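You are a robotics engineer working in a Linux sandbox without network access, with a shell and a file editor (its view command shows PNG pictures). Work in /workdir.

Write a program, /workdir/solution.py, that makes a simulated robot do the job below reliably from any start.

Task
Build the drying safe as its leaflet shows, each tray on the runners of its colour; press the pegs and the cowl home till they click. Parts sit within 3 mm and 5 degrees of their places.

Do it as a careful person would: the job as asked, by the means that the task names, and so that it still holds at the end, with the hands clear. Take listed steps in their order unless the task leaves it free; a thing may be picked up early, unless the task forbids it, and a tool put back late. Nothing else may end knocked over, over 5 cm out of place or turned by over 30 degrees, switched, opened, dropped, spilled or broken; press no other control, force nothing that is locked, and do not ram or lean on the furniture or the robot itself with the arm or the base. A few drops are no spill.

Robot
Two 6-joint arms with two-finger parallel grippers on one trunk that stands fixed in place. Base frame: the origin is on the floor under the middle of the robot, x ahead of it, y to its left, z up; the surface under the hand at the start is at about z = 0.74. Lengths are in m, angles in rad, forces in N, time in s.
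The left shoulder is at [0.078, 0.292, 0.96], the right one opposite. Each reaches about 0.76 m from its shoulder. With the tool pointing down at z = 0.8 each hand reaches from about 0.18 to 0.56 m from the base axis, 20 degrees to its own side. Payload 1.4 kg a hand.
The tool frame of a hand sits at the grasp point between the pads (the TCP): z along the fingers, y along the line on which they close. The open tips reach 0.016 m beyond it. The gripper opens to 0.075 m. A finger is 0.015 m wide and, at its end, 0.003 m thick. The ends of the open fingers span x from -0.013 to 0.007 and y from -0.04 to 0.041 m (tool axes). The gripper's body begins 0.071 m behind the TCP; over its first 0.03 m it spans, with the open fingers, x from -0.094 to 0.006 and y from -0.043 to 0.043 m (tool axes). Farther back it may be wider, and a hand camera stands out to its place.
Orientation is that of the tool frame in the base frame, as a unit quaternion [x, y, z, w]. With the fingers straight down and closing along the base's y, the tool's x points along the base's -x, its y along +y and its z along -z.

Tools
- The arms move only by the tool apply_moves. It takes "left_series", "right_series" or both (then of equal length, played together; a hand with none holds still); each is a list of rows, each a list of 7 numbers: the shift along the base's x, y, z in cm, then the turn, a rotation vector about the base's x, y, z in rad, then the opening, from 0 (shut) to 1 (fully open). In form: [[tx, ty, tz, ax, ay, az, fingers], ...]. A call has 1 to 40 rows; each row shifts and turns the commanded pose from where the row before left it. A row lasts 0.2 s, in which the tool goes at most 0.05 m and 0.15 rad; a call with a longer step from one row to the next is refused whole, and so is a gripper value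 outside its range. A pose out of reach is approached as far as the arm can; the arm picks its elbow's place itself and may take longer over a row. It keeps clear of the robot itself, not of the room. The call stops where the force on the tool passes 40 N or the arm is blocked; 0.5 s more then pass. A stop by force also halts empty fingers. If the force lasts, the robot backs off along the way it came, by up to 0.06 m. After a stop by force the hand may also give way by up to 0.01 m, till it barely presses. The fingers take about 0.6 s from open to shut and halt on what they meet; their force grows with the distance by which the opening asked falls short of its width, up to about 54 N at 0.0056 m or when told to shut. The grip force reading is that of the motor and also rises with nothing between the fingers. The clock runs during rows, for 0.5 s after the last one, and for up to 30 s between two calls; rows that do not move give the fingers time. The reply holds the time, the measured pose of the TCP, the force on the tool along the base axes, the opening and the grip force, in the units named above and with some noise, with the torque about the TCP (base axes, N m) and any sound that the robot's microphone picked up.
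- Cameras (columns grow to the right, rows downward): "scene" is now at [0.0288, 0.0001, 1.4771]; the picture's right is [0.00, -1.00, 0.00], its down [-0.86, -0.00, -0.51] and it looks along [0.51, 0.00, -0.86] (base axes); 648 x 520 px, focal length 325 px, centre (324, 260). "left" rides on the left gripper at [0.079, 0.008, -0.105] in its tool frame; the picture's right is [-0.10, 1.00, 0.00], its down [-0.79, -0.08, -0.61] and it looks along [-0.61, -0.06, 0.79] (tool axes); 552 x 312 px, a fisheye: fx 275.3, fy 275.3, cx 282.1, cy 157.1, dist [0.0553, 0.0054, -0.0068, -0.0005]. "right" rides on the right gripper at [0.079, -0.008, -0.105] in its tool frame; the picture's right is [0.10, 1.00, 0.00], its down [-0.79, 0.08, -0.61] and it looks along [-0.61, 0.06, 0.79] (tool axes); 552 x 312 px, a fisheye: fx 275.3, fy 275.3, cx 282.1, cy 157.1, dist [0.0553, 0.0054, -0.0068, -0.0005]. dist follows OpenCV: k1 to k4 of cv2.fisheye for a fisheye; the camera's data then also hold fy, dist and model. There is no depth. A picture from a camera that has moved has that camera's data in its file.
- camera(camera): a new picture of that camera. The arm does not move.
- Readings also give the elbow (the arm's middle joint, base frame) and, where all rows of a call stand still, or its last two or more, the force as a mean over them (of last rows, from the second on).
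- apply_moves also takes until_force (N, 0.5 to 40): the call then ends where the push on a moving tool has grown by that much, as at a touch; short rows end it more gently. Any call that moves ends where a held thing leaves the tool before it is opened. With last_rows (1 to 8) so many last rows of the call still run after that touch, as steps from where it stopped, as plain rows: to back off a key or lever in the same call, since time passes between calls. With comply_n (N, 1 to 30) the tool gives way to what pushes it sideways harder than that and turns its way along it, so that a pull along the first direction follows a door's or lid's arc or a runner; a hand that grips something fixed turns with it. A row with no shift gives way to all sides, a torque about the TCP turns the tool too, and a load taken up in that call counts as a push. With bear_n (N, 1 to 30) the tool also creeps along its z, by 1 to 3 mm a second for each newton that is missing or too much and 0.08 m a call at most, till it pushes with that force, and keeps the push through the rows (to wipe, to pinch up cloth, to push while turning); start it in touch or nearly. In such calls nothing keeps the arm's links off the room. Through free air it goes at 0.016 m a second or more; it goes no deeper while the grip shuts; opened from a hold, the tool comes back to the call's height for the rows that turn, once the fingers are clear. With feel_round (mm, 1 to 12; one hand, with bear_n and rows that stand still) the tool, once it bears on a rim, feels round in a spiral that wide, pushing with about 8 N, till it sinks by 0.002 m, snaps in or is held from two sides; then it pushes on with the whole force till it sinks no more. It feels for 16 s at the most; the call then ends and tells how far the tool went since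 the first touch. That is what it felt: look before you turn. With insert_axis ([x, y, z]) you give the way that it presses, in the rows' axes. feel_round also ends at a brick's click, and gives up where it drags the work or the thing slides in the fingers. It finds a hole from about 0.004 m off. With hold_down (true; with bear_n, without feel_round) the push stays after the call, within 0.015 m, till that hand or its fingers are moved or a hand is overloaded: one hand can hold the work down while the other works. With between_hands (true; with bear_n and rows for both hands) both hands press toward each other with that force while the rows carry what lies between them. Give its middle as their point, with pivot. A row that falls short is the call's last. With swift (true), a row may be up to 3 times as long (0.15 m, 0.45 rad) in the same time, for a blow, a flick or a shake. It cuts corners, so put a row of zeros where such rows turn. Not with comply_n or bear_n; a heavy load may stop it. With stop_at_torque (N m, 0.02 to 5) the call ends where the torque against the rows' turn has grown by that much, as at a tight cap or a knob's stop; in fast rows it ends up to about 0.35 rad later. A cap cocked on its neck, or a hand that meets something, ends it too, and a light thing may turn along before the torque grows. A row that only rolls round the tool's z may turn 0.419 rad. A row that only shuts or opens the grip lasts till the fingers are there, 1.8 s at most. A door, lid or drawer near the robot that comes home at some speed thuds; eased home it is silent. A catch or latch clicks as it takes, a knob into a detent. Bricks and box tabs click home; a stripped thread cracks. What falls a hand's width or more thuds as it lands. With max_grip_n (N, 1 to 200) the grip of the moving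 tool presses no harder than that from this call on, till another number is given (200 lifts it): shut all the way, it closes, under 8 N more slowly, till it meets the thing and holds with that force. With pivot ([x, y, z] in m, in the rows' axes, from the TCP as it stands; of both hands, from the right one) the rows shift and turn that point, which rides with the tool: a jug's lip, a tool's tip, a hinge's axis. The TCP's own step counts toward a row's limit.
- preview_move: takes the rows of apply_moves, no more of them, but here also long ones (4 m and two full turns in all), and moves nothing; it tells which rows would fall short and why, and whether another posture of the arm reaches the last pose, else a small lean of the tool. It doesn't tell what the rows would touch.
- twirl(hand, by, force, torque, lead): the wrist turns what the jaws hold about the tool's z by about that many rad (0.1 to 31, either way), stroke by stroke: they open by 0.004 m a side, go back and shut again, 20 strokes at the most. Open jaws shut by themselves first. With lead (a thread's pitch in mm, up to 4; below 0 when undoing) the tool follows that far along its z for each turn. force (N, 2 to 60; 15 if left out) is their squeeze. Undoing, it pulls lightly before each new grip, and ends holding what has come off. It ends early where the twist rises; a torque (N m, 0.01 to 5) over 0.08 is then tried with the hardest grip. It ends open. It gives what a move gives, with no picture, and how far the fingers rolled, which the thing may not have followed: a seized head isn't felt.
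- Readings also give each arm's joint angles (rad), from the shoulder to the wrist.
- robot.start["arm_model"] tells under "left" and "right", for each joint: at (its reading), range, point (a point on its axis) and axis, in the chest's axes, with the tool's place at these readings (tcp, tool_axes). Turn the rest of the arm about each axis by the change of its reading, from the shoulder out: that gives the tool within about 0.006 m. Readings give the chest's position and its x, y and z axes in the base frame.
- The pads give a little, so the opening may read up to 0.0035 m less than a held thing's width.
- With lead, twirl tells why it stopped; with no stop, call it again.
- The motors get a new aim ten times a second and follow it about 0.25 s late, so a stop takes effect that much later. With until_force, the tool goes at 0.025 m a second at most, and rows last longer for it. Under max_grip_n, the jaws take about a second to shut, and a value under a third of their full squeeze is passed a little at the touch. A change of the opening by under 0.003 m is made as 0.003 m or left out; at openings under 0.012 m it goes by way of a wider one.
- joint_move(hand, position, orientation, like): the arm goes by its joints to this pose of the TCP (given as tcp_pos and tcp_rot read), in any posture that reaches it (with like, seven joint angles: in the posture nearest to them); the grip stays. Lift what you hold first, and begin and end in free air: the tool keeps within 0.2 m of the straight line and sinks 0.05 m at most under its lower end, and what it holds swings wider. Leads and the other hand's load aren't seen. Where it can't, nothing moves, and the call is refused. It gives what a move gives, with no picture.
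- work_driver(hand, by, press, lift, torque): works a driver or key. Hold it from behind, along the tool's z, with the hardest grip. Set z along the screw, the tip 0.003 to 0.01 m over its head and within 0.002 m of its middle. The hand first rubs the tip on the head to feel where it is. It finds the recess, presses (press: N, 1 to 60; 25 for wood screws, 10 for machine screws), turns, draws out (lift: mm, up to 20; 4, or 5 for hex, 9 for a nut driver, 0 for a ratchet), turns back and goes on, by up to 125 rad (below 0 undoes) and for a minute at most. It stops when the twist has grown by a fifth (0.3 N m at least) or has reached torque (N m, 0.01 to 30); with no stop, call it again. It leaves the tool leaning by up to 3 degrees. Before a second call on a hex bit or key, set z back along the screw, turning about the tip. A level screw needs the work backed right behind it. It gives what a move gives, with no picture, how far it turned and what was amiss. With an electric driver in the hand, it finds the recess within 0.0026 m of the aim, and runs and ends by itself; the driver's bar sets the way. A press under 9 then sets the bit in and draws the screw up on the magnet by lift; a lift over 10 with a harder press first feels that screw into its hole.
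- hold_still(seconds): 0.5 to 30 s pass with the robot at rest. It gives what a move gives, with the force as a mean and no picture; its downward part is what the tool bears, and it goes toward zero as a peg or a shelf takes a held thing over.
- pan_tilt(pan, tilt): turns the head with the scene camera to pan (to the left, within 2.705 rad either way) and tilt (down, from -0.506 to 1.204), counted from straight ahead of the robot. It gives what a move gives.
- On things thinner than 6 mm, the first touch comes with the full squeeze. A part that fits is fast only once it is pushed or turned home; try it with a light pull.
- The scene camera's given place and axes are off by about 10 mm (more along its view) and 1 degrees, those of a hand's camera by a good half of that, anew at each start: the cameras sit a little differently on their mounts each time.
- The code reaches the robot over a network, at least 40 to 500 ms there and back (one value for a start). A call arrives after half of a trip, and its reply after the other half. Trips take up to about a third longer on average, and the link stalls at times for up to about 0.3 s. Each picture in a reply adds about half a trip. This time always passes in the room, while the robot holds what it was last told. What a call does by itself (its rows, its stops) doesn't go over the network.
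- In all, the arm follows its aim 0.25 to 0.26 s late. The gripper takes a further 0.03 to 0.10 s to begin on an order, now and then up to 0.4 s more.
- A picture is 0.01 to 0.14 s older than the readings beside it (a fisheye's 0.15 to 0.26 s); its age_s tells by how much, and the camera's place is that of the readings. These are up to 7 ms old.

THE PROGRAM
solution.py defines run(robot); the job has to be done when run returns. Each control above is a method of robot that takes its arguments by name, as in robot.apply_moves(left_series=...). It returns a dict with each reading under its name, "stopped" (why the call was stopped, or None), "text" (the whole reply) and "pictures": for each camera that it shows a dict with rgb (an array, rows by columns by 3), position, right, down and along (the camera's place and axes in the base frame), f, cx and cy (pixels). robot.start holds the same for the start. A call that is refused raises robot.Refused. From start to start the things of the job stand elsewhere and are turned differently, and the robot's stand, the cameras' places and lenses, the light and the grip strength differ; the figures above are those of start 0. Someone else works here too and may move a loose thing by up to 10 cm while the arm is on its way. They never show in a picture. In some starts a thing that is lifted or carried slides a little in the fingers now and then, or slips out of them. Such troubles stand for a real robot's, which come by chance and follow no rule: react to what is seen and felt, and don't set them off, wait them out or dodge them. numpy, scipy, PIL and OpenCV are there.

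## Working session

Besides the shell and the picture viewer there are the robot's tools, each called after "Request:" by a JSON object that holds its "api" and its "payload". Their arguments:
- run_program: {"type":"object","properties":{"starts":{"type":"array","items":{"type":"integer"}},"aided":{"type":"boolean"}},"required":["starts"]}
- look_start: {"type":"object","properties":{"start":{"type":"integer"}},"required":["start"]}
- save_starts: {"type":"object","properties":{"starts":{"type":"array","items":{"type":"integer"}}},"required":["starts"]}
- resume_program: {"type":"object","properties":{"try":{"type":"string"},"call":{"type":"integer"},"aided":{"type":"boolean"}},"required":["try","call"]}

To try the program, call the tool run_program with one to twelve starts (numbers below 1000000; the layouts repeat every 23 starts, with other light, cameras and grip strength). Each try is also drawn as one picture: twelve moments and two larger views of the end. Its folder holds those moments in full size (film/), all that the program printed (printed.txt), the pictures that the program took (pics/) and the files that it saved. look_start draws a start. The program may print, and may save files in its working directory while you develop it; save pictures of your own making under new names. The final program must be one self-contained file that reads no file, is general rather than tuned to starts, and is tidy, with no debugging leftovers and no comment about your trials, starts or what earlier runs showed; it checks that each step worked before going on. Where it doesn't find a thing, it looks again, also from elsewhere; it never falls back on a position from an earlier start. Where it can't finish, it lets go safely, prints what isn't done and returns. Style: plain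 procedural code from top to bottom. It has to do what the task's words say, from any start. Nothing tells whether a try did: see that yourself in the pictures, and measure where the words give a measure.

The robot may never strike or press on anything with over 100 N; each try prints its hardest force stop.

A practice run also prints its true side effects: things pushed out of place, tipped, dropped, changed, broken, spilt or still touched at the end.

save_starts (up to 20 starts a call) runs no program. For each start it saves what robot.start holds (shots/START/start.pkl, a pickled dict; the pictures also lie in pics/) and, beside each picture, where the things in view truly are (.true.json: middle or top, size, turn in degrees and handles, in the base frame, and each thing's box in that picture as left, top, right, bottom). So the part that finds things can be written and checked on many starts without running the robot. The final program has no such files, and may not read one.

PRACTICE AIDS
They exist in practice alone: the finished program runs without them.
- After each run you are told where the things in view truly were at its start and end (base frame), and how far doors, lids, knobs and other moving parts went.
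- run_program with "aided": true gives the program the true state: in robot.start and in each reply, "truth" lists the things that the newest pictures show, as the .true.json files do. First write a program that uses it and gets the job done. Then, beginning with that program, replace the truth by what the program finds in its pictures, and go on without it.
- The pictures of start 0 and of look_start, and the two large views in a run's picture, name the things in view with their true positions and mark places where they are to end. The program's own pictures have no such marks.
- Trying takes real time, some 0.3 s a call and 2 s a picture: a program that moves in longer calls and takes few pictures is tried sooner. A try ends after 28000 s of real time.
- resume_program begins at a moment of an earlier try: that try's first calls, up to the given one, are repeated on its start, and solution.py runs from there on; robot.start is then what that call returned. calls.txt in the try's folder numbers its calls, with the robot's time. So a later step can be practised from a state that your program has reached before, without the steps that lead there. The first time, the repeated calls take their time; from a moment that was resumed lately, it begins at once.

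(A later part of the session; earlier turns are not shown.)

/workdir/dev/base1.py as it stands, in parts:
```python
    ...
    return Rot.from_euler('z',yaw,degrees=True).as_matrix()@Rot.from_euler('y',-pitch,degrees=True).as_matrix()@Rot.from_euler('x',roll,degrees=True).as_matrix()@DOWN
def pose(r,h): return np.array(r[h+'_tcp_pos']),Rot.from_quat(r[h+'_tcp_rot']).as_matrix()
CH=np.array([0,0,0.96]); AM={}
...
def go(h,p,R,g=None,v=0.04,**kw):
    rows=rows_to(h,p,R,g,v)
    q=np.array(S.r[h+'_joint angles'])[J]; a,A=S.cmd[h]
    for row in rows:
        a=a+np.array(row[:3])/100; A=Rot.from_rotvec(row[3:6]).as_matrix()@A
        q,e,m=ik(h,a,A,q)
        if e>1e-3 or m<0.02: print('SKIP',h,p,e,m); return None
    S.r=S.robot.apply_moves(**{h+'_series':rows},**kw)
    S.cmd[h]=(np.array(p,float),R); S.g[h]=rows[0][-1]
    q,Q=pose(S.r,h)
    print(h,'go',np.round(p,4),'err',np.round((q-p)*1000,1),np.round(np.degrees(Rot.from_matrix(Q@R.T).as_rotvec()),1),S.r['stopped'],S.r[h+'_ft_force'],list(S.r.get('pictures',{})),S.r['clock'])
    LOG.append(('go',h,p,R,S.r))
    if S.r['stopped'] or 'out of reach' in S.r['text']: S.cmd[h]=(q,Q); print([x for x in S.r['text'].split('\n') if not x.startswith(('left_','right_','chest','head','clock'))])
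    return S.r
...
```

View /workdir/out/a.png

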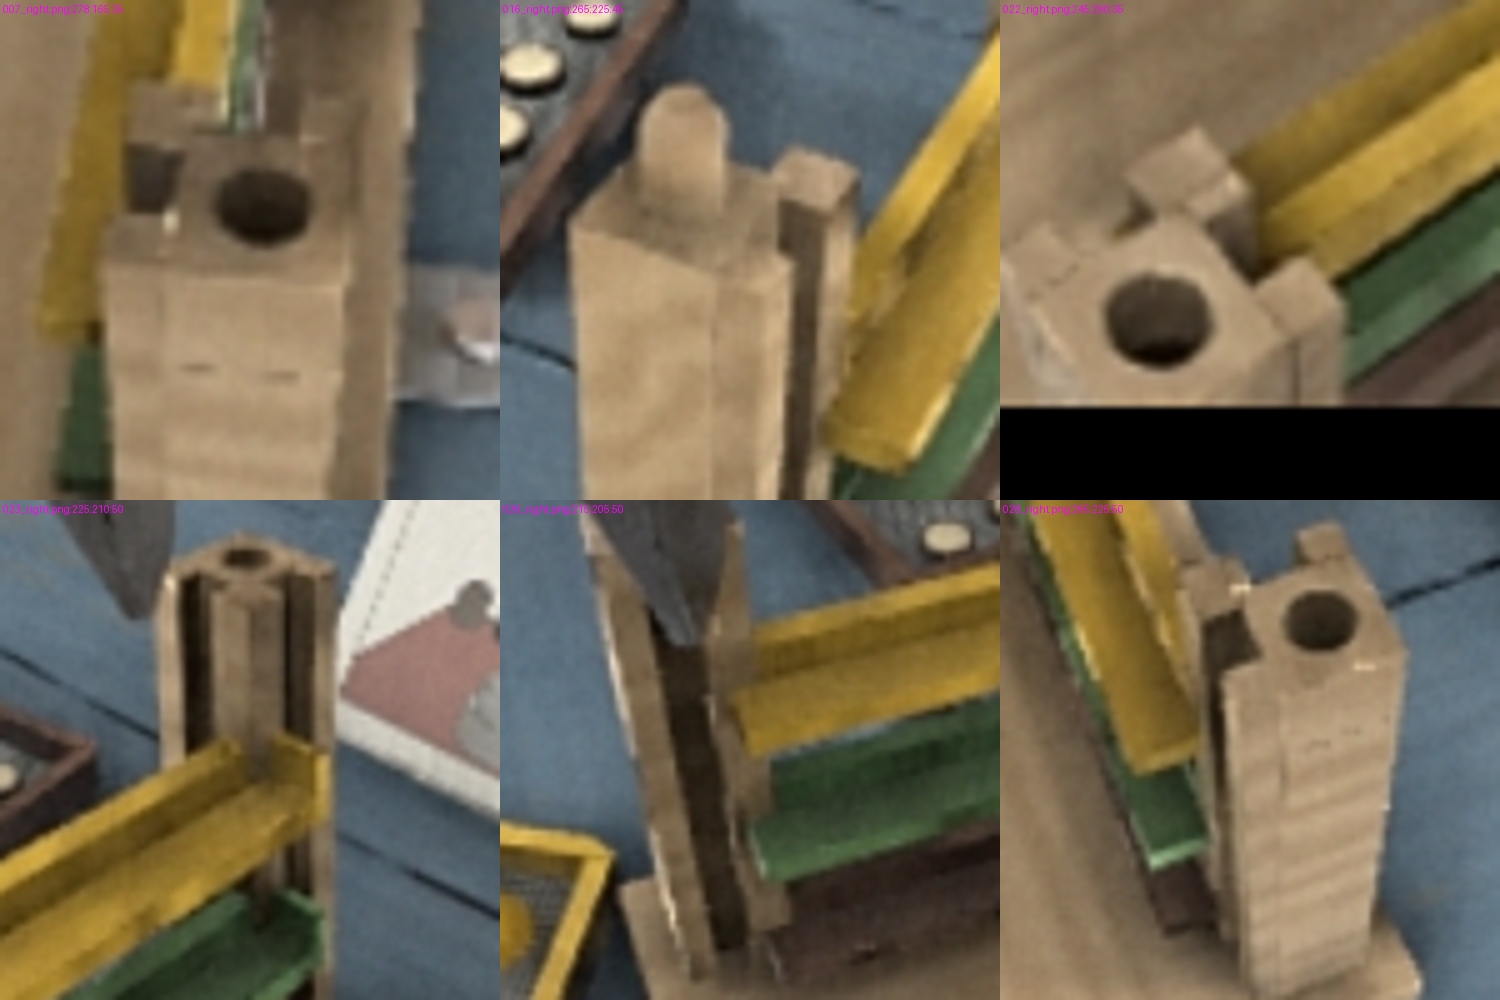

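```bash
mkdir -p /workdir/src; cd /workdir; cat > src/a_geometry.py <<'E'
import cv2
import numpy as np
from scipy.ndimage import gaussian_filter1d
from scipy.spatial.transform import Rotation

inv = np.linalg.inv
norm = np.linalg.norm
MM = 0.001
DEG = np.pi / 180


# ---------------------------------------------------------------- poses

def turn(vector):
    """Rotation matrix of a rotation vector."""
    return cv2.Rodrigues(np.asarray(vector, float))[0]


def turn_vector(matrix):
    return Rotation.from_matrix(matrix).as_rotvec()


def pose(position=(0, 0, 0), rotation=None):
    T = np.eye(4)
    T[:3, 3] = position
    if rotation is not None:
        T[:3, :3] = rotation
    return T


def flat(x, y, z, yaw=0.0):
    return pose((x, y, z), turn((0, 0, yaw)))


def yaw_of(T):
    return np.arctan2(T[1, 0] - T[0, 1], T[0, 0] + T[1, 1])


def nudge(T, step):
    """T shifted by step[:3] and turned by step[3:], both in its own axes."""
    return T @ pose(step[:3], turn(step[3:]))


def gap(A, B):
    """The step with which nudge takes A to B."""
    D = inv(A) @ B
    return np.r_[D[:3, 3], turn_vector(D[:3, :3])]


def carry(T, points):
    return np.asarray(points) @ T[:3, :3].T + T[:3, 3]


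def unit(v):
    return v / (norm(v, axis=-1, keepdims=True) + 1e-12)


def spread(shift, angle):
    """Covariance of a pose from standard deviations in mm and degrees."""
    return np.diag(np.r_[np.ones(3) * shift * MM, np.ones(3) * angle * DEG] ** 2)


def adjoint(T):
    """Maps a step in the axes of A @ T to the same motion as a step in the axes of A."""
    R, t = T[:3, :3], T[:3, 3]
    return np.block([[R, np.cross(t, R.T).T], [np.zeros((3, 3)), R]])


# ---------------------------------------------------------------- cameras

def project(lens, points):
    """Pixels of points that are given in the camera's axes."""
    x, y, z = points[..., 0], points[..., 1], points[..., 2]
    if lens["dist"] is None:
        scale = lens["f"] / np.maximum(z, 1e-3)
    else:
        r = np.hypot(x, y) + 1e-9
        t = np.minimum(np.arctan2(r, z), 1.45)
        k, t2 = lens["dist"], t * t
        scale = lens["f"] * t * (1 + t2 * (k[0] + t2 * (k[1] + t2 * (k[2] + t2 * k[3])))) / r
    return np.stack([x * scale + lens["cx"], y * scale + lens["cy"]], -1)


def sight_lines(lens, pixels):
    """Unit rays, in the camera's axes, through pixels."""
    x = (pixels[..., 0] - lens["cx"]) / lens["f"]
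    y = (pixels[..., 1] - lens["cy"]) / lens["f"]
    if lens["dist"] is None:
        return unit(np.stack([x, y, np.ones_like(x)], -1))
    r = np.hypot(x, y) + 1e-9
    t, k = r.copy(), lens["dist"]
    for _ in range(6):
        t2 = t * t
        t = r / (1 + t2 * (k[0] + t2 * (k[1] + t2 * (k[2] + t2 * k[3]))))
    return np.stack([x / r * np.sin(t), y / r * np.sin(t), np.cos(t)], -1)


def sample(image, pixels):
    """Bilinear values of an image at an (n, m, 2) array of pixels."""
    return cv2.remap(image, pixels.astype(np.float32), None, cv2.INTER_LINEAR, borderMode=cv2.BORDER_REPLICATE)


def within(image, pixels, margin=0):
    h, w = image.shape[:2]
    u, v = pixels[..., 0], pixels[..., 1]
    return (u >= margin) & (u <= w - 1 - margin) & (v >= margin) & (v <= h - 1 - margin)


def read_picture(picture):
    """A picture with its lens and the camera's pose as given."""
    axes = np.array([picture["right"], picture["down"], picture["along"]], float).T
    rgb = np.asarray(picture["rgb"], np.float32)
    return {"f": picture["f"], "cx": picture["cx"] - 0.5, "cy": picture["cy"] - 0.5, "dist": picture.get("dist"),
            "given": pose(picture["position"], Rotation.from_matrix(axes).as_matrix()),
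            "rgb": rgb, "tones": np.log(cv2.GaussianBlur(rgb, (0, 0), 0.6) + 25)}
E
cat > src/c_edges.py <<'E'


# ---------------------------------------------------------------- fitting shapes to pictures

def shape(boxes=(), lathes=(), holes=(), step=2.0):
    """A part made of boxes (x0, x1, y0, y1, z0, z1, paint), upright lathed pieces (x, y, [(z, radius), ...], paint)
    and round holes (x, y, z, radius), all in mm, with points along its edges."""
    blocks = np.array([b[:6] for b in boxes], float).reshape(-1, 3, 2)
    low, high = blocks.min(2) * MM, blocks.max(2) * MM
    paints = np.array([b[6] for b in boxes], int)
    lathes = [(np.array([x, y]) * MM, np.array(profile, float) * MM, paint) for x, y, profile, paint in lathes]
    eye, points, along, out = np.eye(3), [], [], []
    corners = np.array([(1, 1), (-1, 1), (-1, -1), (1, -1)])
    for lo, hi in zip(low, high):
        for a in range(3):
            b, c = (a + 1) % 3, (a + 2) % 3
            n = max(1, int((hi[a] - lo[a]) / (step * MM)))
            around = corners[:, :1] * eye[b] + corners[:, 1:] * eye[c]
            for sign in around:
                p = (lo + hi) / 2 + sign * (hi - lo) / 2 + np.outer((np.arange(n) + 0.5) / n - 0.5, eye[a]) * (hi - lo)
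                probes = (p[:, None] + around * 0.1 * MM)[:, :, None]
                fill = (((probes > low) & (probes < high)).all(-1) * (paints + 1)).max(-1)
                smooth = ((fill == fill[:, [1, 0, 3, 2]]).all(1)) | ((fill == fill[:, [3, 2, 1, 0]]).all(1))
                keep = ~smooth & (fill == 0).any(1)
                points.append(p[keep])
                along.append(np.tile(eye[a], (keep.sum(), 1)))
                out.append(unit((fill[keep] == 0) @ around))
    circles = [(np.r_[c, z], r) for c, profile, _ in lathes for z, r in profile if r > MM]
    for centre, r in circles + [(np.array(h[:3]) * MM, h[3] * MM) for h in holes]:
        a = np.linspace(0, 2 * np.pi, max(12, int(2 * np.pi * r / (0.7 * step * MM))), endpoint=False)
        radial = np.c_[np.cos(a), np.sin(a), 0 * a]
        points.append(centre + r * radial)
        along.append(np.cross(eye[2], radial))
        out.append(radial + eye[2] * 0.7)
    return {"low": low, "high": high, "paints": paints, "lathes": lathes, "step": step * MM,
            "points": np.vstack(points), "along": np.vstack(along), "out": np.vstack(out)}


def blocked(part, points, eye):
    """Which points have the part between them and the eye; all in the part's axes."""
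    ray = eye - points
    hit = np.zeros(len(points), bool)
    if len(part["low"]):
        near, far = 0.0, 1.0
        for a in range(3):
            rate = (1 / np.where(np.abs(ray[:, a]) < 1e-9, 1e-9, ray[:, a]))[:, None]
            t0, t1 = (part["low"][:, a] - points[:, a, None]) * rate, (part["high"][:, a] - points[:, a, None]) * rate
            near, far = np.maximum(near, np.minimum(t0, t1)), np.minimum(far, np.maximum(t0, t1))
        hit |= (near < far).any(1)
    way = unit(ray)
    for centre, profile, _ in part["lathes"]:
        middle = np.r_[centre, (profile[0, 0] + profile[-1, 0]) / 2]
        size = np.hypot(profile[:, 1].max(), profile[-1, 0] - middle[2])
        t = ((middle - points) * way).sum(1)
        close = np.flatnonzero(norm(points + way * t[:, None] - middle, axis=1) < size)
        t = np.maximum(t[close, None] + np.linspace(-size, size, 50), 0)
        p = points[close, None] + way[close, None] * t[..., None]
        radius = np.interp(p[..., 2], profile[:, 0], profile[:, 1], left=0, right=0)
        hit[close] |= (norm(p[..., :2] - centre, axis=-1) < radius).any(1)
    return hit


def outlines(part, eye):
    """Points, directions and outward directions of the part's edges, with the flanks of its lathed pieces."""
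    points, along, out = [part["points"]], [part["along"]], [part["out"]]
    for centre, profile, _ in part["lathes"]:
        d = eye[:2] - centre
        for (z0, r0), (z1, r1) in zip(profile[:-1], profile[1:]):
            if z1 - z0 < 0.5 * MM:
                continue
            slope = (r1 - r0) / (z1 - z0)
            cosine = (r0 + slope * (eye[2] - z0)) / (norm(d) + 1e-9)
            if abs(cosine) > 0.98:
                continue
            n = max(1, int(np.hypot(z1 - z0, r1 - r0) / (0.6 * part["step"])))
            s = ((np.arange(n) + 0.5) / n)[:, None]
            for side in (-1, 1):
                a = np.arctan2(d[1], d[0]) + side * np.arccos(cosine)
                radial = np.array([np.cos(a), np.sin(a), 0])
                p0, p1 = np.r_[centre, z0] + r0 * radial, np.r_[centre, z1] + r1 * radial
                points.append(p0 + s * (p1 - p0))
                along.append(np.tile(unit(p1 - p0), (n, 1)))
                out.append(np.tile(unit(radial - [0, 0, slope]), (n, 1)))
    return np.vstack(points), np.vstack(along), np.vstack(out)


def seen_edges(view, part, T, others=()):
    """The edge points of a part at pose T (camera's axes) that show in a view, and their directions."""
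    eye = inv(T)[:3, 3]
    points, along, out = outlines(part, eye)
    pixels = project(view, carry(T, points))
    keep = within(view["rgb"], pixels, 3) & (carry(T, points)[:, 2] > 0.02)
    keep &= norm(np.cross(along, unit(eye - points)), axis=1) > 0.15
    if "hidden" in view:
        keep[keep] = ~view["hidden"][tuple(np.round(pixels[keep, ::-1]).astype(int).T)]
    lifted = points + 0.25 * MM * out
    keep[keep] = ~blocked(part, lifted[keep], eye)
    for other, place in others:
        keep[keep] = ~blocked(other, carry(inv(place) @ T, lifted[keep]), inv(place)[:3, 3])
    return points[keep], along[keep]


def edge_geometry(view, T, points, along):
    """Pixels and normals of edge points, and how far each moves along its normal for a step of the pose."""
    p = carry(T, points)
    pixels = project(view, p)
    rate = np.stack([(project(view, p + T[:3, a] * 1e-5) - pixels) * 1e5 for a in range(3)], -1)
    tangent = unit((rate * along[:, None]).sum(-1))
    normals = np.c_[-tangent[:, 1], tangent[:, 0]]
    shift = (rate * normals[..., None]).sum(1)
    return pixels, normals, np.c_[shift, np.cross(points, shift)]


def edge_profiles(view, pixels, normals, reach):
    """Strength of the picture's edges across each point, every half pixel within reach."""
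    s = np.arange(-2 * reach - 1, 2 * reach + 2) / 2
    lines = pixels[:, None] + normals[:, None] * s[:, None]
    tangent = np.c_[normals[:, 1], -normals[:, 0]][:, None]
    tones = sum(sample(view["tones"], lines + k * tangent) for k in (-1.3, 0, 1.3)) / 3
    change = tones[:, 2:] - tones[:, :-2]
    grey = change.mean(-1, keepdims=True)
    strength = np.sqrt(grey[..., 0] ** 2 + 4 * ((change - grey) ** 2).mean(-1))
    return strength * within(view["rgb"], lines[:, 1:-1], 1)


def edge_peaks(view, pixels, normals, reach):
    """Offsets and firmness (0 where there is none) of the edges that cross the normals."""
    e = edge_profiles(view, pixels, normals, reach)
    a, b, c = e[:, :-2], e[:, 1:-1], e[:, 2:]
    peak = (b > a) & (b >= c) & (b > 0.02)
    offsets = (np.arange(1, e.shape[1] - 1) + peak * 0.5 * (c - a) / np.maximum(2 * b - a - c, 1e-9)) / 2 - reach
    return offsets, peak * b * b / (b * b + 0.06 ** 2)


def best_steps(view, T, points, along, cov, rng, count):
    """The likeliest steps from T, found by annealed random search over how well the edges agree."""
    pixels, normals, jac = edge_geometry(view, T, points, along)
    root = np.linalg.cholesky(cov + 1e-14 * np.eye(6))
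    moves = jac @ root
    sigma = max(np.sqrt((moves ** 2).sum(1).mean()), 0.5)
    reach = int(np.clip(3.5 * sigma, 5, 45))
    _, firm = edge_peaks(view, pixels, normals, reach)
    first = np.arange(len(points))[:, None] * firm.shape[1]
    values, vectors = np.linalg.eigh(moves.T @ moves / len(points))
    z = np.c_[np.zeros(6), rng.normal(size=(6, 1500))]
    blur = np.clip(sigma / 3, 1.0, 4.0)
    while True:
        table = gaussian_filter1d(firm, 2 * blur, axis=1, mode="constant") * 5 * blur
        table = np.tanh(table)
        table = (table - gaussian_filter1d(table, 8 * blur, axis=1)).ravel()
        stride = vectors / np.sqrt(values / blur ** 2 + 3)
        for _ in range(3):
            index = np.clip(np.rint(2 * (moves @ z + reach) - 1), 0, firm.shape[1] - 1).astype(int)
            score = table[first + index].sum(0) / np.sqrt(len(points)) - 0.06 * (z ** 2).sum(0)
            z = z[:, np.argsort(-score)]
            kept = []
            left = np.ones(z.shape[1], bool)
            while left.any() and len(kept) < 12:
                kept.append(z[:, np.argmax(left)])
                left &= (values[:, None] * (vectors.T @ (z - kept[-1][:, None])) ** 2).sum(0) > (1.5 * blur) ** 2
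            kept = np.array(kept).T
            z = np.c_[kept, np.repeat(kept, 50, 1) + 0.6 * stride @ rng.normal(size=(6, 50 * kept.shape[1]))]
        if blur <= 1.0:
            return (root @ kept[:, :count]).T
        blur = max(1.0, blur / 1.7)


def settle(view, T, points, along, prior, cov):
    """Draws the pose to the nearest edges. Returns it with its information matrix and the matches' firmness."""
    weight = inv(cov + 1e-14 * np.eye(6))
    rows = np.arange(len(points))
    for width in (2.0, 1.5, 1.2, 0.9, 0.7, 0.7):
        pixels, normals, jac = edge_geometry(view, T, points, along)
        offsets, firm = edge_peaks(view, pixels, normals, 5)
        like = firm * np.exp(-0.5 * (offsets / width) ** 2)
        best = like.argmax(1)
        w, r = like[rows, best], offsets[rows, best]
        info = (jac.T * w) @ jac
        T = nudge(T, np.linalg.solve(info + weight, (jac.T * w) @ r + weight @ gap(T, prior)))
    return T, info, w, r


def fit(view, part, prior, cov, others=()):
    """The pose of a part in the camera's axes, near a prior with this covariance; None if too little of it shows."""
    rng = np.random.default_rng(0)
    points, along = seen_edges(view, part, prior, others)
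    if len(points) < 15:
        return None
    some = rng.permutation(len(points))[:450]
    best = None
    for step in best_steps(view, prior, points[some], along[some], cov, rng, 4):
        T, _, w, _ = settle(view, nudge(prior, step), points[some], along[some], prior, cov)
        off = gap(prior, T)
        score = w.sum() / np.sqrt(len(w)) - 0.06 * off @ np.linalg.solve(cov + 1e-14 * np.eye(6), off)
        if best is None or score > best[0]:
            best = score, T
    points, along = seen_edges(view, part, best[1], others)
    if len(points) < 15:
        return None
    T, info, w, r = settle(view, best[1], points, along, prior, cov)
    return {"pose": T, "info": info, "quality": w.mean(), "count": len(w)}
E
cat > dev/util.py <<'E'
import pickle, glob, json, sys, os, time
import numpy as np, cv2
np.set_printoptions(precision=2,suppress=True,linewidth=170)
def loadsrc(g,names):
    for n in names: exec(compile(open(f'/workdir/src/{n}.py').read(),n,'exec'),g)
def oldlog(run):
    """views of early exploration logs with the readings before them"""
    L=pickle.load(open(f'/workdir/runs/{run}/log.pkl','rb')); out=[]; last=None
    for l in L:
        if l[0]=='go': last=l[-1]
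        else: out.append((l[1],l[2]['pictures'][l[1]],last,l[2].get('truth')))
    return out
def overlay(G,view,items,scale=2,crop=None,rot=True):
    im=cv2.resize(view['rgb'].clip(0,255).astype(np.uint8),None,fx=scale,fy=scale,interpolation=cv2.INTER_CUBIC)
    cols=[(255,0,255),(0,255,255),(255,0,0),(0,255,0),(0,0,255),(255,128,0)]
    allp=[]
    for k,(part,T) in enumerate(items):
        p,a=G['seen_edges'](view,part,T,[it for j,it in enumerate(items) if j!=k])
        if len(p)==0: continue
        px=(G['project'](view,G['carry'](T,p))+0.5)*scale-0.5; allp.append(px)
        for u,v in px: cv2.circle(im,(int(round(u*16)),int(round(v*16))),int(4*scale),cols[k%6],-1,cv2.LINE_AA,4)
    if crop and allp:
        allp=np.vstack(allp if crop=='all' else allp[:1]); lo=np.maximum(allp.min(0)-12*scale,0).astype(int); hi=(allp.max(0)+12*scale).astype(int); im=im[lo[1]:hi[1],lo[0]:hi[0]]
    if rot and view['dist'] is not None: im=im[::-1,::-1]
    return np.ascontiguousarray(im)
def sheet(ims,cols,out,size=None,labels=None):
    if size: ims=[cv2.resize(i,None,fx=min(size[0]/i.shape[1],size[1]/i.shape[0]),fy=min(size[0]/i.shape[1],size[1]/i.shape[0]),interpolation=cv2.INTER_AREA) for i in ims]
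    w=max(i.shape[1] for i in ims);h=max(i.shape[0] for i in ims)
    W=np.zeros((h*((len(ims)+cols-1)//cols),w*cols,3),np.uint8)
    for k,i in enumerate(ims):
        if i.ndim==2: i=np.dstack([i]*3)
        W[(k//cols)*h:(k//cols)*h+i.shape[0],(k%cols)*w:(k%cols)*w+i.shape[1]]=i
        if labels: cv2.putText(W,str(labels[k]),((k%cols)*w+3,(k//cols)*h+14),0,0.5,(255,0,255),1)
    cv2.imwrite(out,W[...,::-1])
E
cat > dev/models.py <<'E'
FP=dict(B=80,Hb=12,a=55,b=75,gb=60,g1=61,g2=69,H=112,zr=22,dz=30,tr=3,li=43,wh=9,wo=58,xf=-59,xs=59,xb=62,hs=9,hc=67,hr=4.3,dr=4,dh=8,dt=12,dr2=2,wx=52)
def frame_model(p):
    g=type('p',(),p)
    boxes=[(-g.B,g.B,-g.B,g.B,0,g.Hb,0)]; lathes=[]; holes=[]
    for sx in(-1,1):
        for sy in(-1,1):
            for x0,x1,y0,y1 in[(g.gb,g.b,g.gb,g.b),(g.a,g.g1,g.a,g.g1),(g.a,g.gb,g.g2,g.b),(g.g2,g.b,g.a,g.gb)]:
                boxes.append((sx*x0,sx*x1,sy*y0,sy*y1,g.Hb,g.H,0))
            if sx!=sy: lathes.append((sx*g.hc,sy*g.hc,[(g.H,g.dr),(g.H+g.dh,g.dr),(g.H+g.dt,g.dr2)],0))
            else: holes.append((sx*g.hc,sy*g.hc,g.H,g.hr))
    for k in range(3):
        z=g.zr+k*g.dz
        for s in(-1,1):
            boxes+=[(g.xf,g.xb,s*g.li,s*g.a,z-g.tr,z,k+1),(-g.a,g.a,s*g.a,s*g.wo,z-g.tr,z+g.wh,k+1),(g.xs,g.xb,s*g.li,s*g.a,z,z+g.hs,k+1)]
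    return shape(boxes,lathes,holes)
E
cat > dev/t1.py <<'E'
from util import *
G=globals(); loadsrc(G,['a_geometry','c_edges']); exec(open('/workdir/dev/models.py').read())
V=oldlog('006_start0')
F=frame_model(FP); print(len(F['points']))
W=flat(0.498,-0.055,0.74,0)
ims=[]
for i in (1,4,9,11):
    v=read_picture(V[i][1]); T=inv(v['given'])@W
    t=time.time(); f=fit(v,F,T,spread(8,2.5)); print(f['quality'],f['count'],gap(T,f['pose'])*[1e3,1e3,1e3,57,57,57],time.time()-t)
    ims.append(overlay(G,v,[(F,f['pose'])],4,crop=1))
sheet(ims,2,'/workdir/out/a.png',(800,700))
E
cd dev; python3 t1.py
```

```text
5658
0.2197521418606905 2602 [ 4.4  -5.3   2.78 -0.38  0.27  0.34] 0.2852761745452881
0.2785173146136285 2350 [ 3.01 -2.32  3.02 -0.06 -2.04 -1.13] 0.2629072666168213
0.2899442116235095 2097 [ 3.88 -1.7   1.41  0.06  1.28 -1.39] 0.24710631370544434
0.3931770754902462 2637 [22.25 -1.89  0.85  0.1   0.47 -0.58] 0.2760345935821533
```

View /workdir/out/a.png

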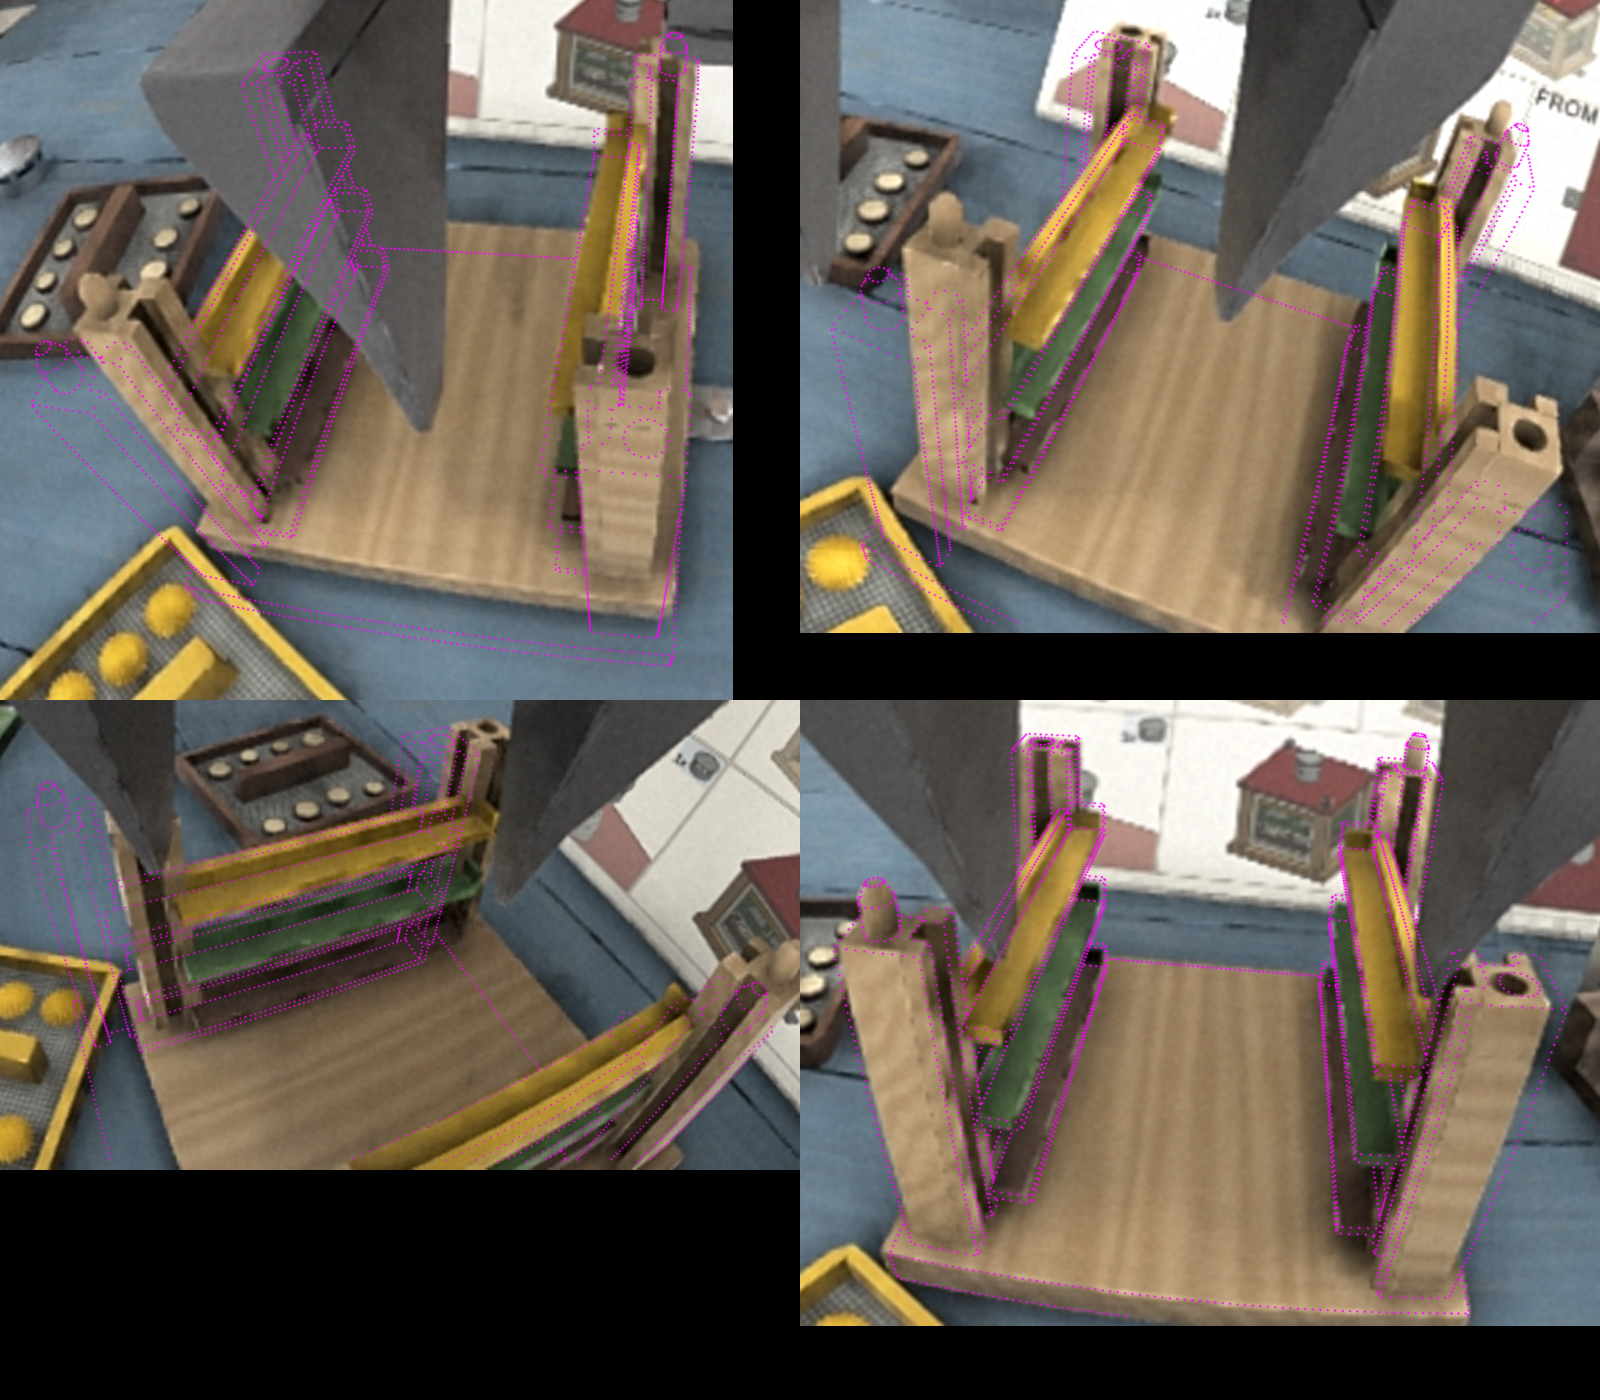

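```bash
cd /workdir/dev; cat > t2.py <<'E'
from util import *
ims=[]
for c in('left','right'):
    A=np.array([cv2.imread(f'/workdir/shots/{s}/pics/000_{c}.png')[::-1,::-1,::-1] for s in range(23)]).astype(np.float32)
    ims.append(cv2.resize(A.mean(0).astype(np.uint8),None,fx=1.4,fy=1.4))
for n in (106,111,113,115):
    ims.append(cv2.resize(cv2.imread(f'/workdir/runs/006_start0/pics/{n}_left.png')[::-1,::-1,::-1],None,fx=1.4,fy=1.4))
sheet(ims,2,'/workdir/out/a.png')
E
python3 t2.py
```

```text
(no output)
```

View /workdir/out/a.png

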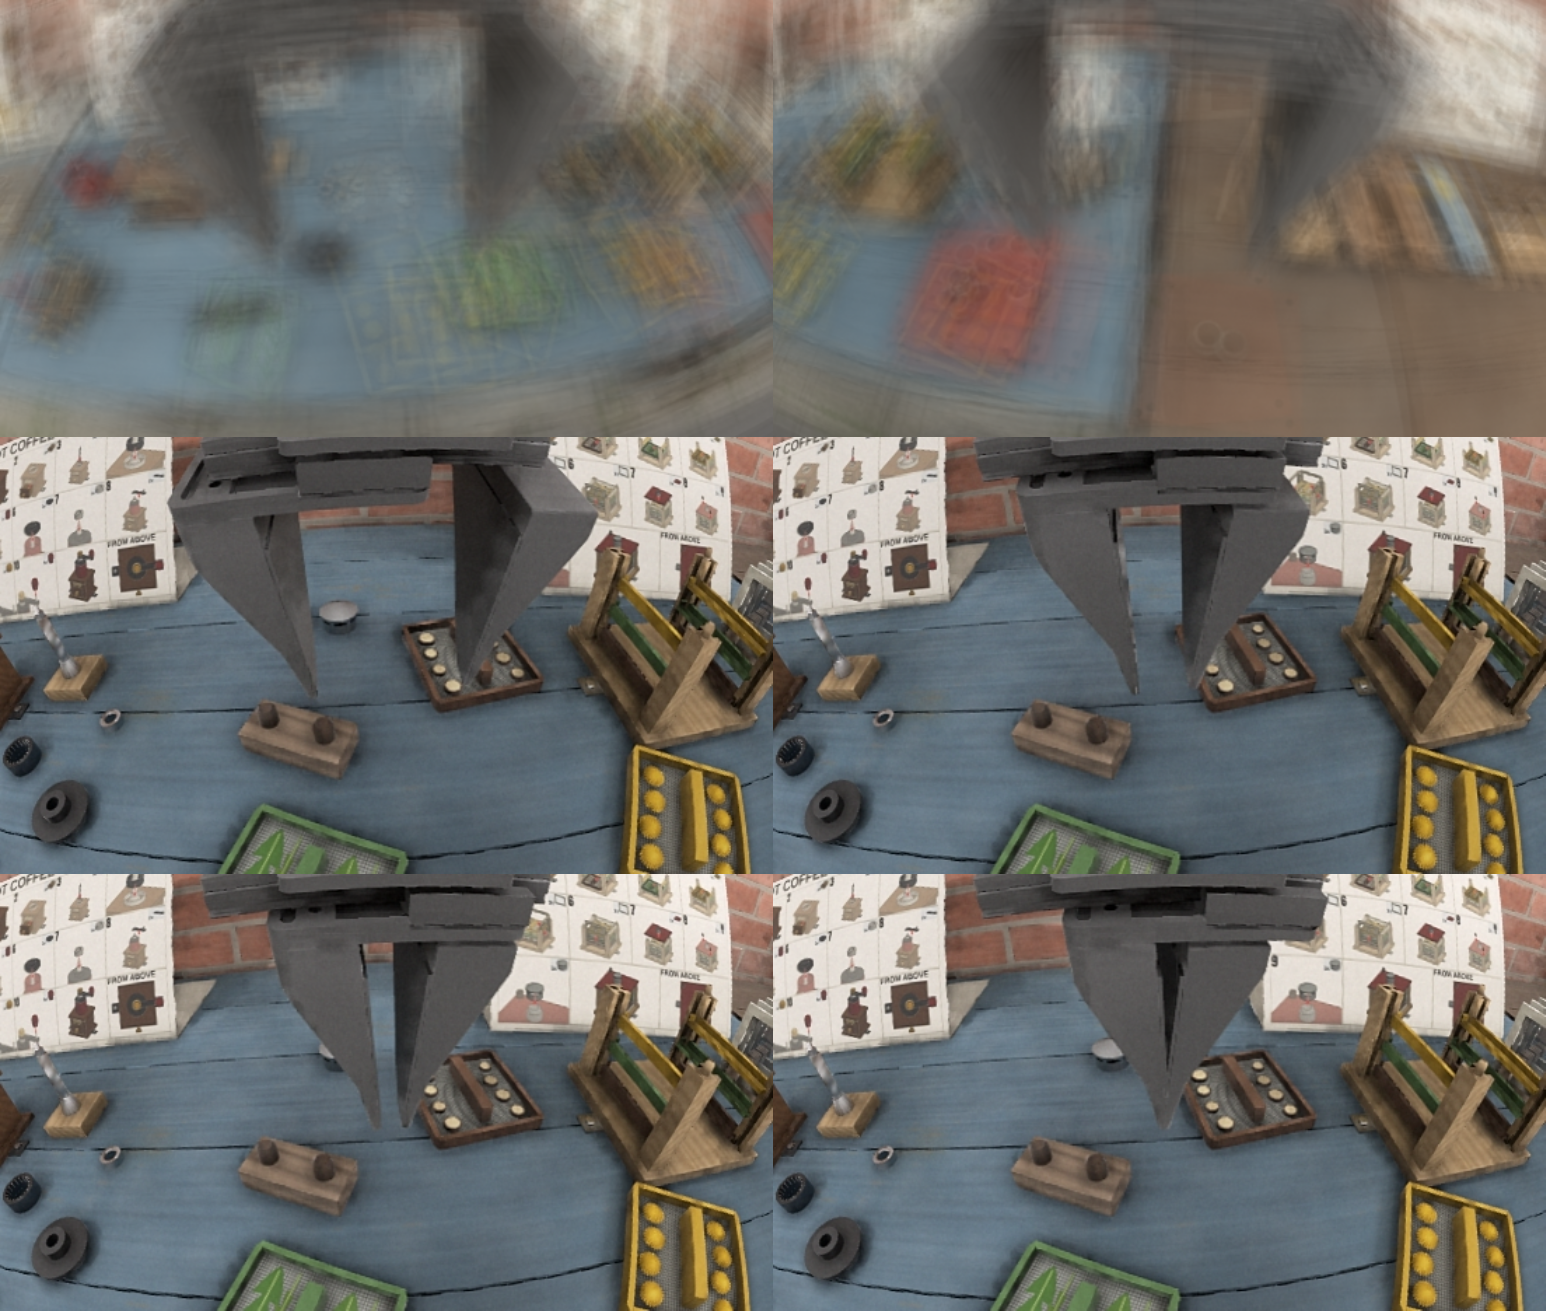

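```bash
cd /workdir/dev; cat > t2.py <<'E'
from util import *
ims=[]
for f,(x0,x1) in (('006_start0/pics/102',(85,455)),('006_start0/pics/111',(160,400))):
    im=cv2.imread(f'/workdir/runs/{f}_left.png')[::-1,::-1,::-1][:200,x0:x1]
    im=(255*(im/255.)**0.7).astype(np.uint8)
    im=cv2.resize(im,None,fx=4,fy=4,interpolation=cv2.INTER_CUBIC)
    for x in range(0,552,20):
        for y in range(0,200,20):
            if x0<=x<x1: cv2.circle(im,((x-x0)*4+2,y*4+2),2,(255,0,0),-1)
        if x0<=x<x1: cv2.putText(im,str(x),((x-x0)*4-12,790),0,0.45,(255,255,0),1)
    for y in range(0,200,20): cv2.putText(im,str(y),(0,y*4+6),0,0.45,(255,255,0),1)
    ims.append(im)
sheet(ims,1,'/workdir/out/a.png')
G=globals(); loadsrc(G,['a_geometry'])
for s in range(0,23,4):
    d=pickle.load(open(f'/workdir/shots/{s}/start.pkl','rb'))
    for h in('left','right'):
        T=pose(d[h+'_tcp_pos'],Rotation.from_quat(d[h+'_tcp_rot']).as_matrix()); M=inv(T)@read_picture(d['pictures'][h])['given']
        print(h,M[:3,3]*1000,turn_vector(M[:3,:3])/DEG,end='  ')
    print()
E
python3 t2.py
```

```text
left [  79.63    7.89 -105.18] [-28.46 -31.3   91.69]  right [  79.48   -7.53 -104.65] [-30.53 -27.68  81.12]  
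left [  79.28    8.31 -105.42] [-28.44 -31.48  91.85]  right [  79.17   -7.29 -104.3 ] [-30.52 -27.7   81.2 ]  
left [  79.43    7.45 -105.45] [-28.32 -31.31  91.79]  right [  79.48   -7.91 -104.17] [-30.47 -27.64  81.23]  
left [  78.47    8.23 -105.55] [-28.34 -31.46  91.79]  right [  79.07   -7.6  -103.95] [-30.57 -27.76  81.12]  
left [  79.49    8.29 -105.34] [-28.4  -31.28  91.74]  right [  79.58   -7.71 -104.28] [-30.62 -27.63  81.05]  
left [  78.47    8.12 -105.57] [-28.36 -31.42  91.83]  right [  79.23   -7.47 -103.83] [-30.51 -27.86  81.17]  
```

View /workdir/out/a.png

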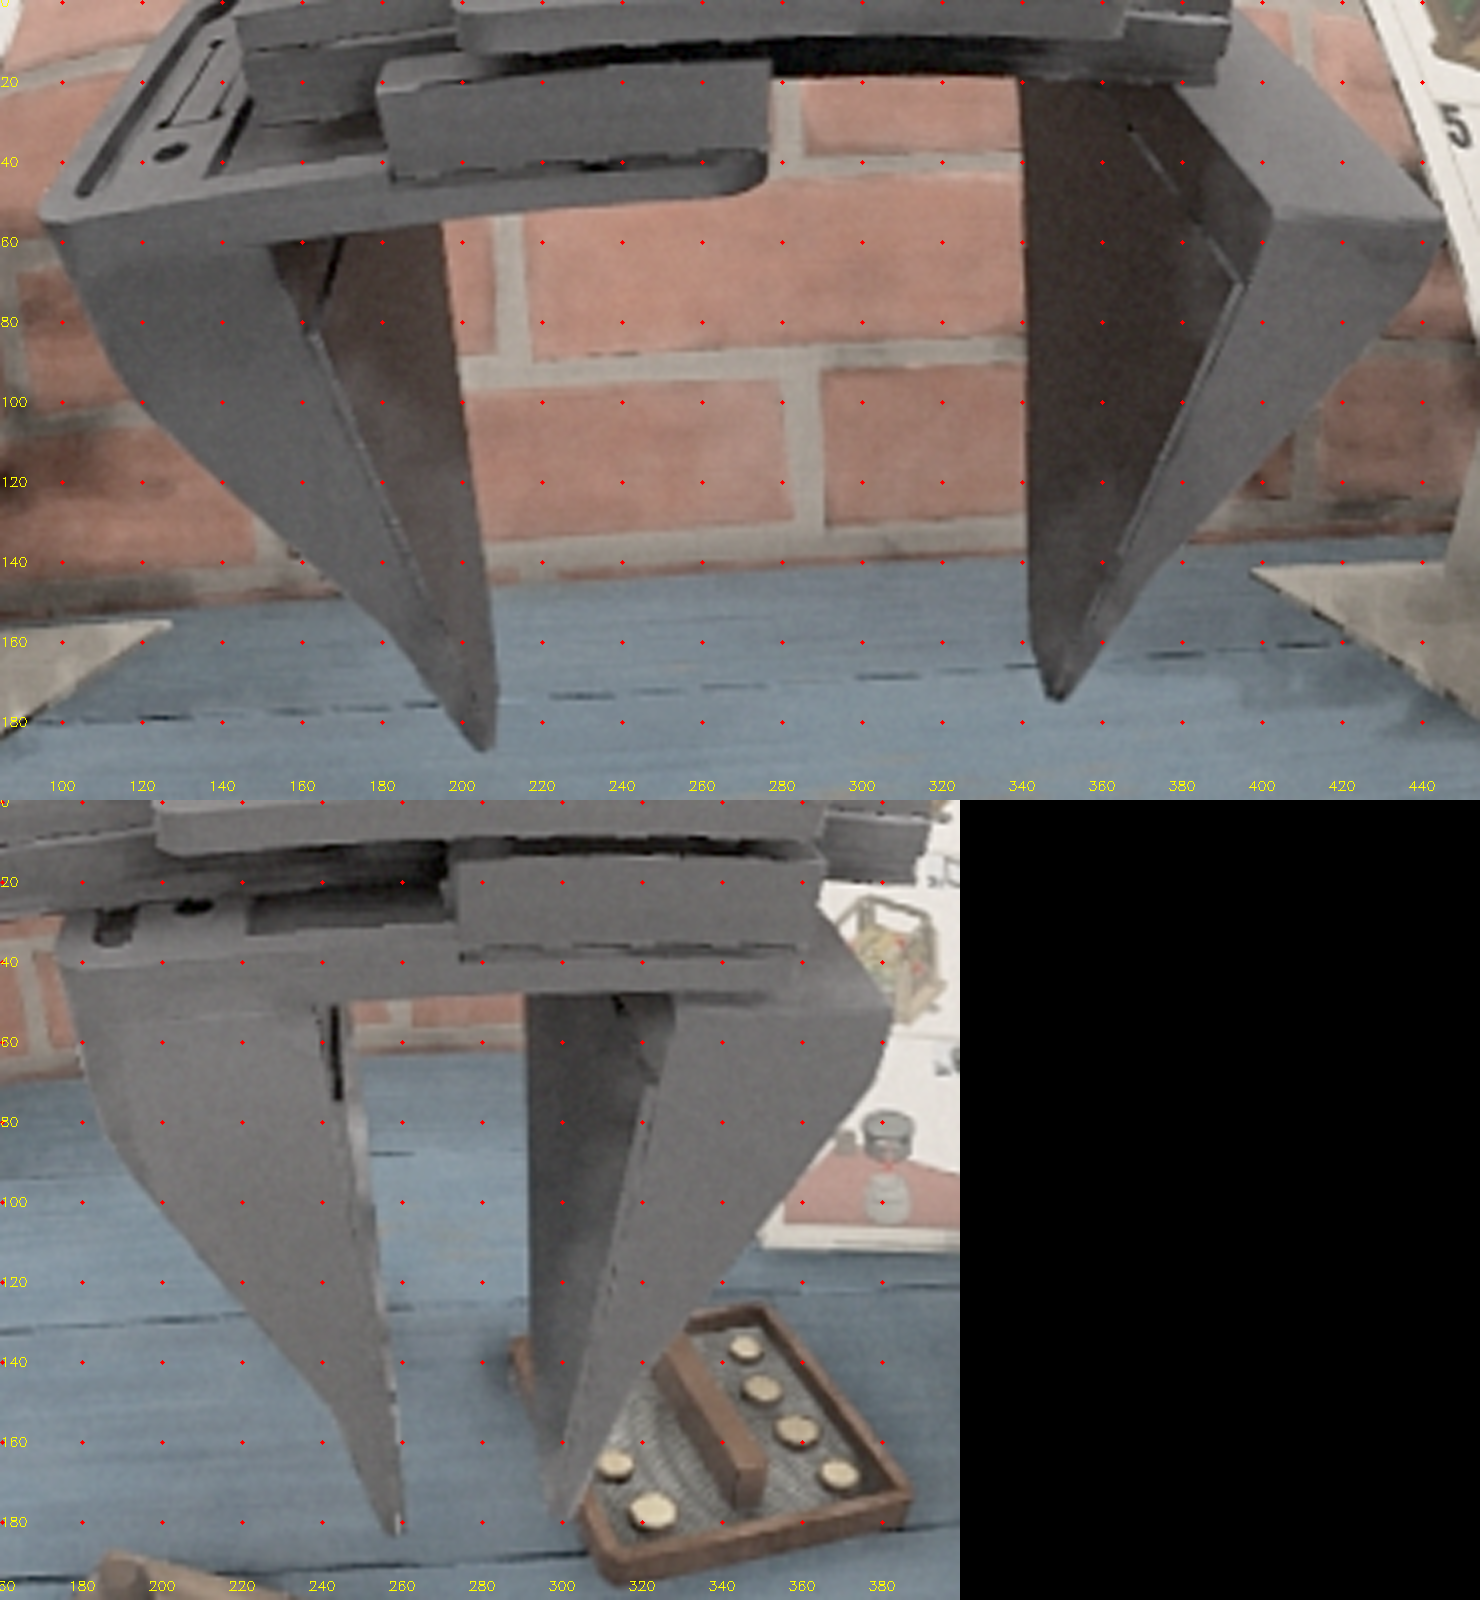

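```bash
cd /workdir/dev; cat > t2.py <<'E'
from util import *
G=globals(); loadsrc(G,['a_geometry'])
M={}
for h in('left','right'):
    Ms=[]
    for s in range(23):
        d=pickle.load(open(f'/workdir/shots/{s}/start.pkl','rb'))
        T=pose(d[h+'_tcp_pos'],Rotation.from_quat(d[h+'_tcp_rot']).as_matrix()); m=inv(T)@read_picture(d['pictures'][h])['given']; Ms.append(np.r_[m[:3,3],turn_vector(m[:3,:3])])
    m=np.mean(Ms,0); print(h,m[:3]*1000,m[3:]/DEG,np.std(Ms,0)*1000); M[h]=pose(m[:3],turn(m[3:]))
v=read_picture(d['pictures']['left'])
def ray(p): return M['left'][:3,:3]@sight_lines(v,np.array([551-p[0],311-p[1]],float))
def tri(a,b,s):
    o1=M['left'][:3,3]-[0,s*0.0375,0];o2=M['left'][:3,3]-[0,s*0.0095,0]
    r1,r2=ray(a),ray(b); t=np.linalg.lstsq(np.c_[r1,-r2],o2-o1,rcond=None)[0]
    return (o1+r1*t[0]+o2+r2*t[1])/2*1000,norm(o1+r1*t[0]-o2-r2*t[1])*1000
for n,a,b,s in [('tipA',(205.5,187.5),(259,183),1),('tipB',(349,174.5),(301,179),-1),('kneeA',(170,147),(243,152),1),('k2A',(120,101),(193,95),1),('shA',(95,54),(174.5,40),1),('shB',(445,55),(382.5,52),-1),('k2B',(438,72),(377,71),-1),('kneeB',(378,131),(329,132),-1),('padB',(395,71),(323,71),-1),('padA',(163,82),(244,75),1),('rackA',(181,17),(272,14),1),('inB',(342,161),(292,163),-1),('crB',(402,52),(329,52),-1)]:
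    print(n,*tri(a,b,s))
for n,p,y in [('farA',(209,172),37.5),('farA',(195,55),37.5),('farB',(342,161),-37.5),('farB',(341,80),-37.5),('farB',(339.5,19),-37.5),('topB',(393,5),-55),('topA',(135,0),55)]:
    r=ray(p);o=M['left'][:3,3]*1000; print(n,o+r*(y-o[1])/r[1])
for n,p,z in [('rack',(152,60),-60),('rack',(270,48),-60),('rack',(277,40),-62),('body',(280,18),-71),('body',(388,20),-71),('body',(145,30),-71)]:
    r=ray(p);o=M['left'][:3,3]*1000; print(n,o+r*(z-o[2])/r[2])
E
python3 t2.py
```

```text
left [  79.13    7.88 -105.41] [-28.42 -31.37  91.78] [0.49 0.43 0.47 1.24 1.57 1.36]
right [  79.2    -7.73 -104.04] [-30.56 -27.7   81.1 ] [0.39 0.33 0.54 1.22 1.35 1.29]
tipA [ 3.79 -3.65 16.16] 0.2351635077598988
tipB [-0.54 -8.02 22.49] 0.017643991300849433
kneeA [ 14.21   1.62 -27.08] 4.065755209341295
k2A [  2.98  17.84 -44.7 ] 0.8896113502800465
shA [  0.84  20.16 -65.05] 0.3275540139985828
shB [  1.1  -30.08 -57.77] 0.18347300122805074
k2B [  1.89 -29.71 -50.05] 0.20431722700598326
kneeB [-12.1  -22.64  -1.07] 1.1038369308229075
padB [  2.81  -8.66 -50.75] 0.1033071616125653
padA [  2.24  -0.6  -50.48] 0.24888435653989202
rackA [ -2.6  -10.47 -70.46] 1.3366436972213773
inB [-5.18 -3.12 14.12] 1.1958485795146048
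crB [  0.76 -10.36 -57.49] 0.4944225298205803
farA [-24.    37.5   42.35]
farA [-63.03  37.5  -21.07]
farB [  0.66 -37.5    6.82]
farB [-24.76 -37.5  -25.46]
farB [-41.29 -37.5  -50.12]
topB [-26.42 -55.   -64.91]
topA [-41.49  55.   -66.42]
rack [  2.43  38.12 -60.  ]
rack [  1.83   0.08 -60.  ]
rack [  0.39  -2.29 -62.  ]
body [  3.4   -2.65 -71.  ]
body [  3.13 -37.04 -71.  ]
body [  2.88  37.25 -71.  ]
```

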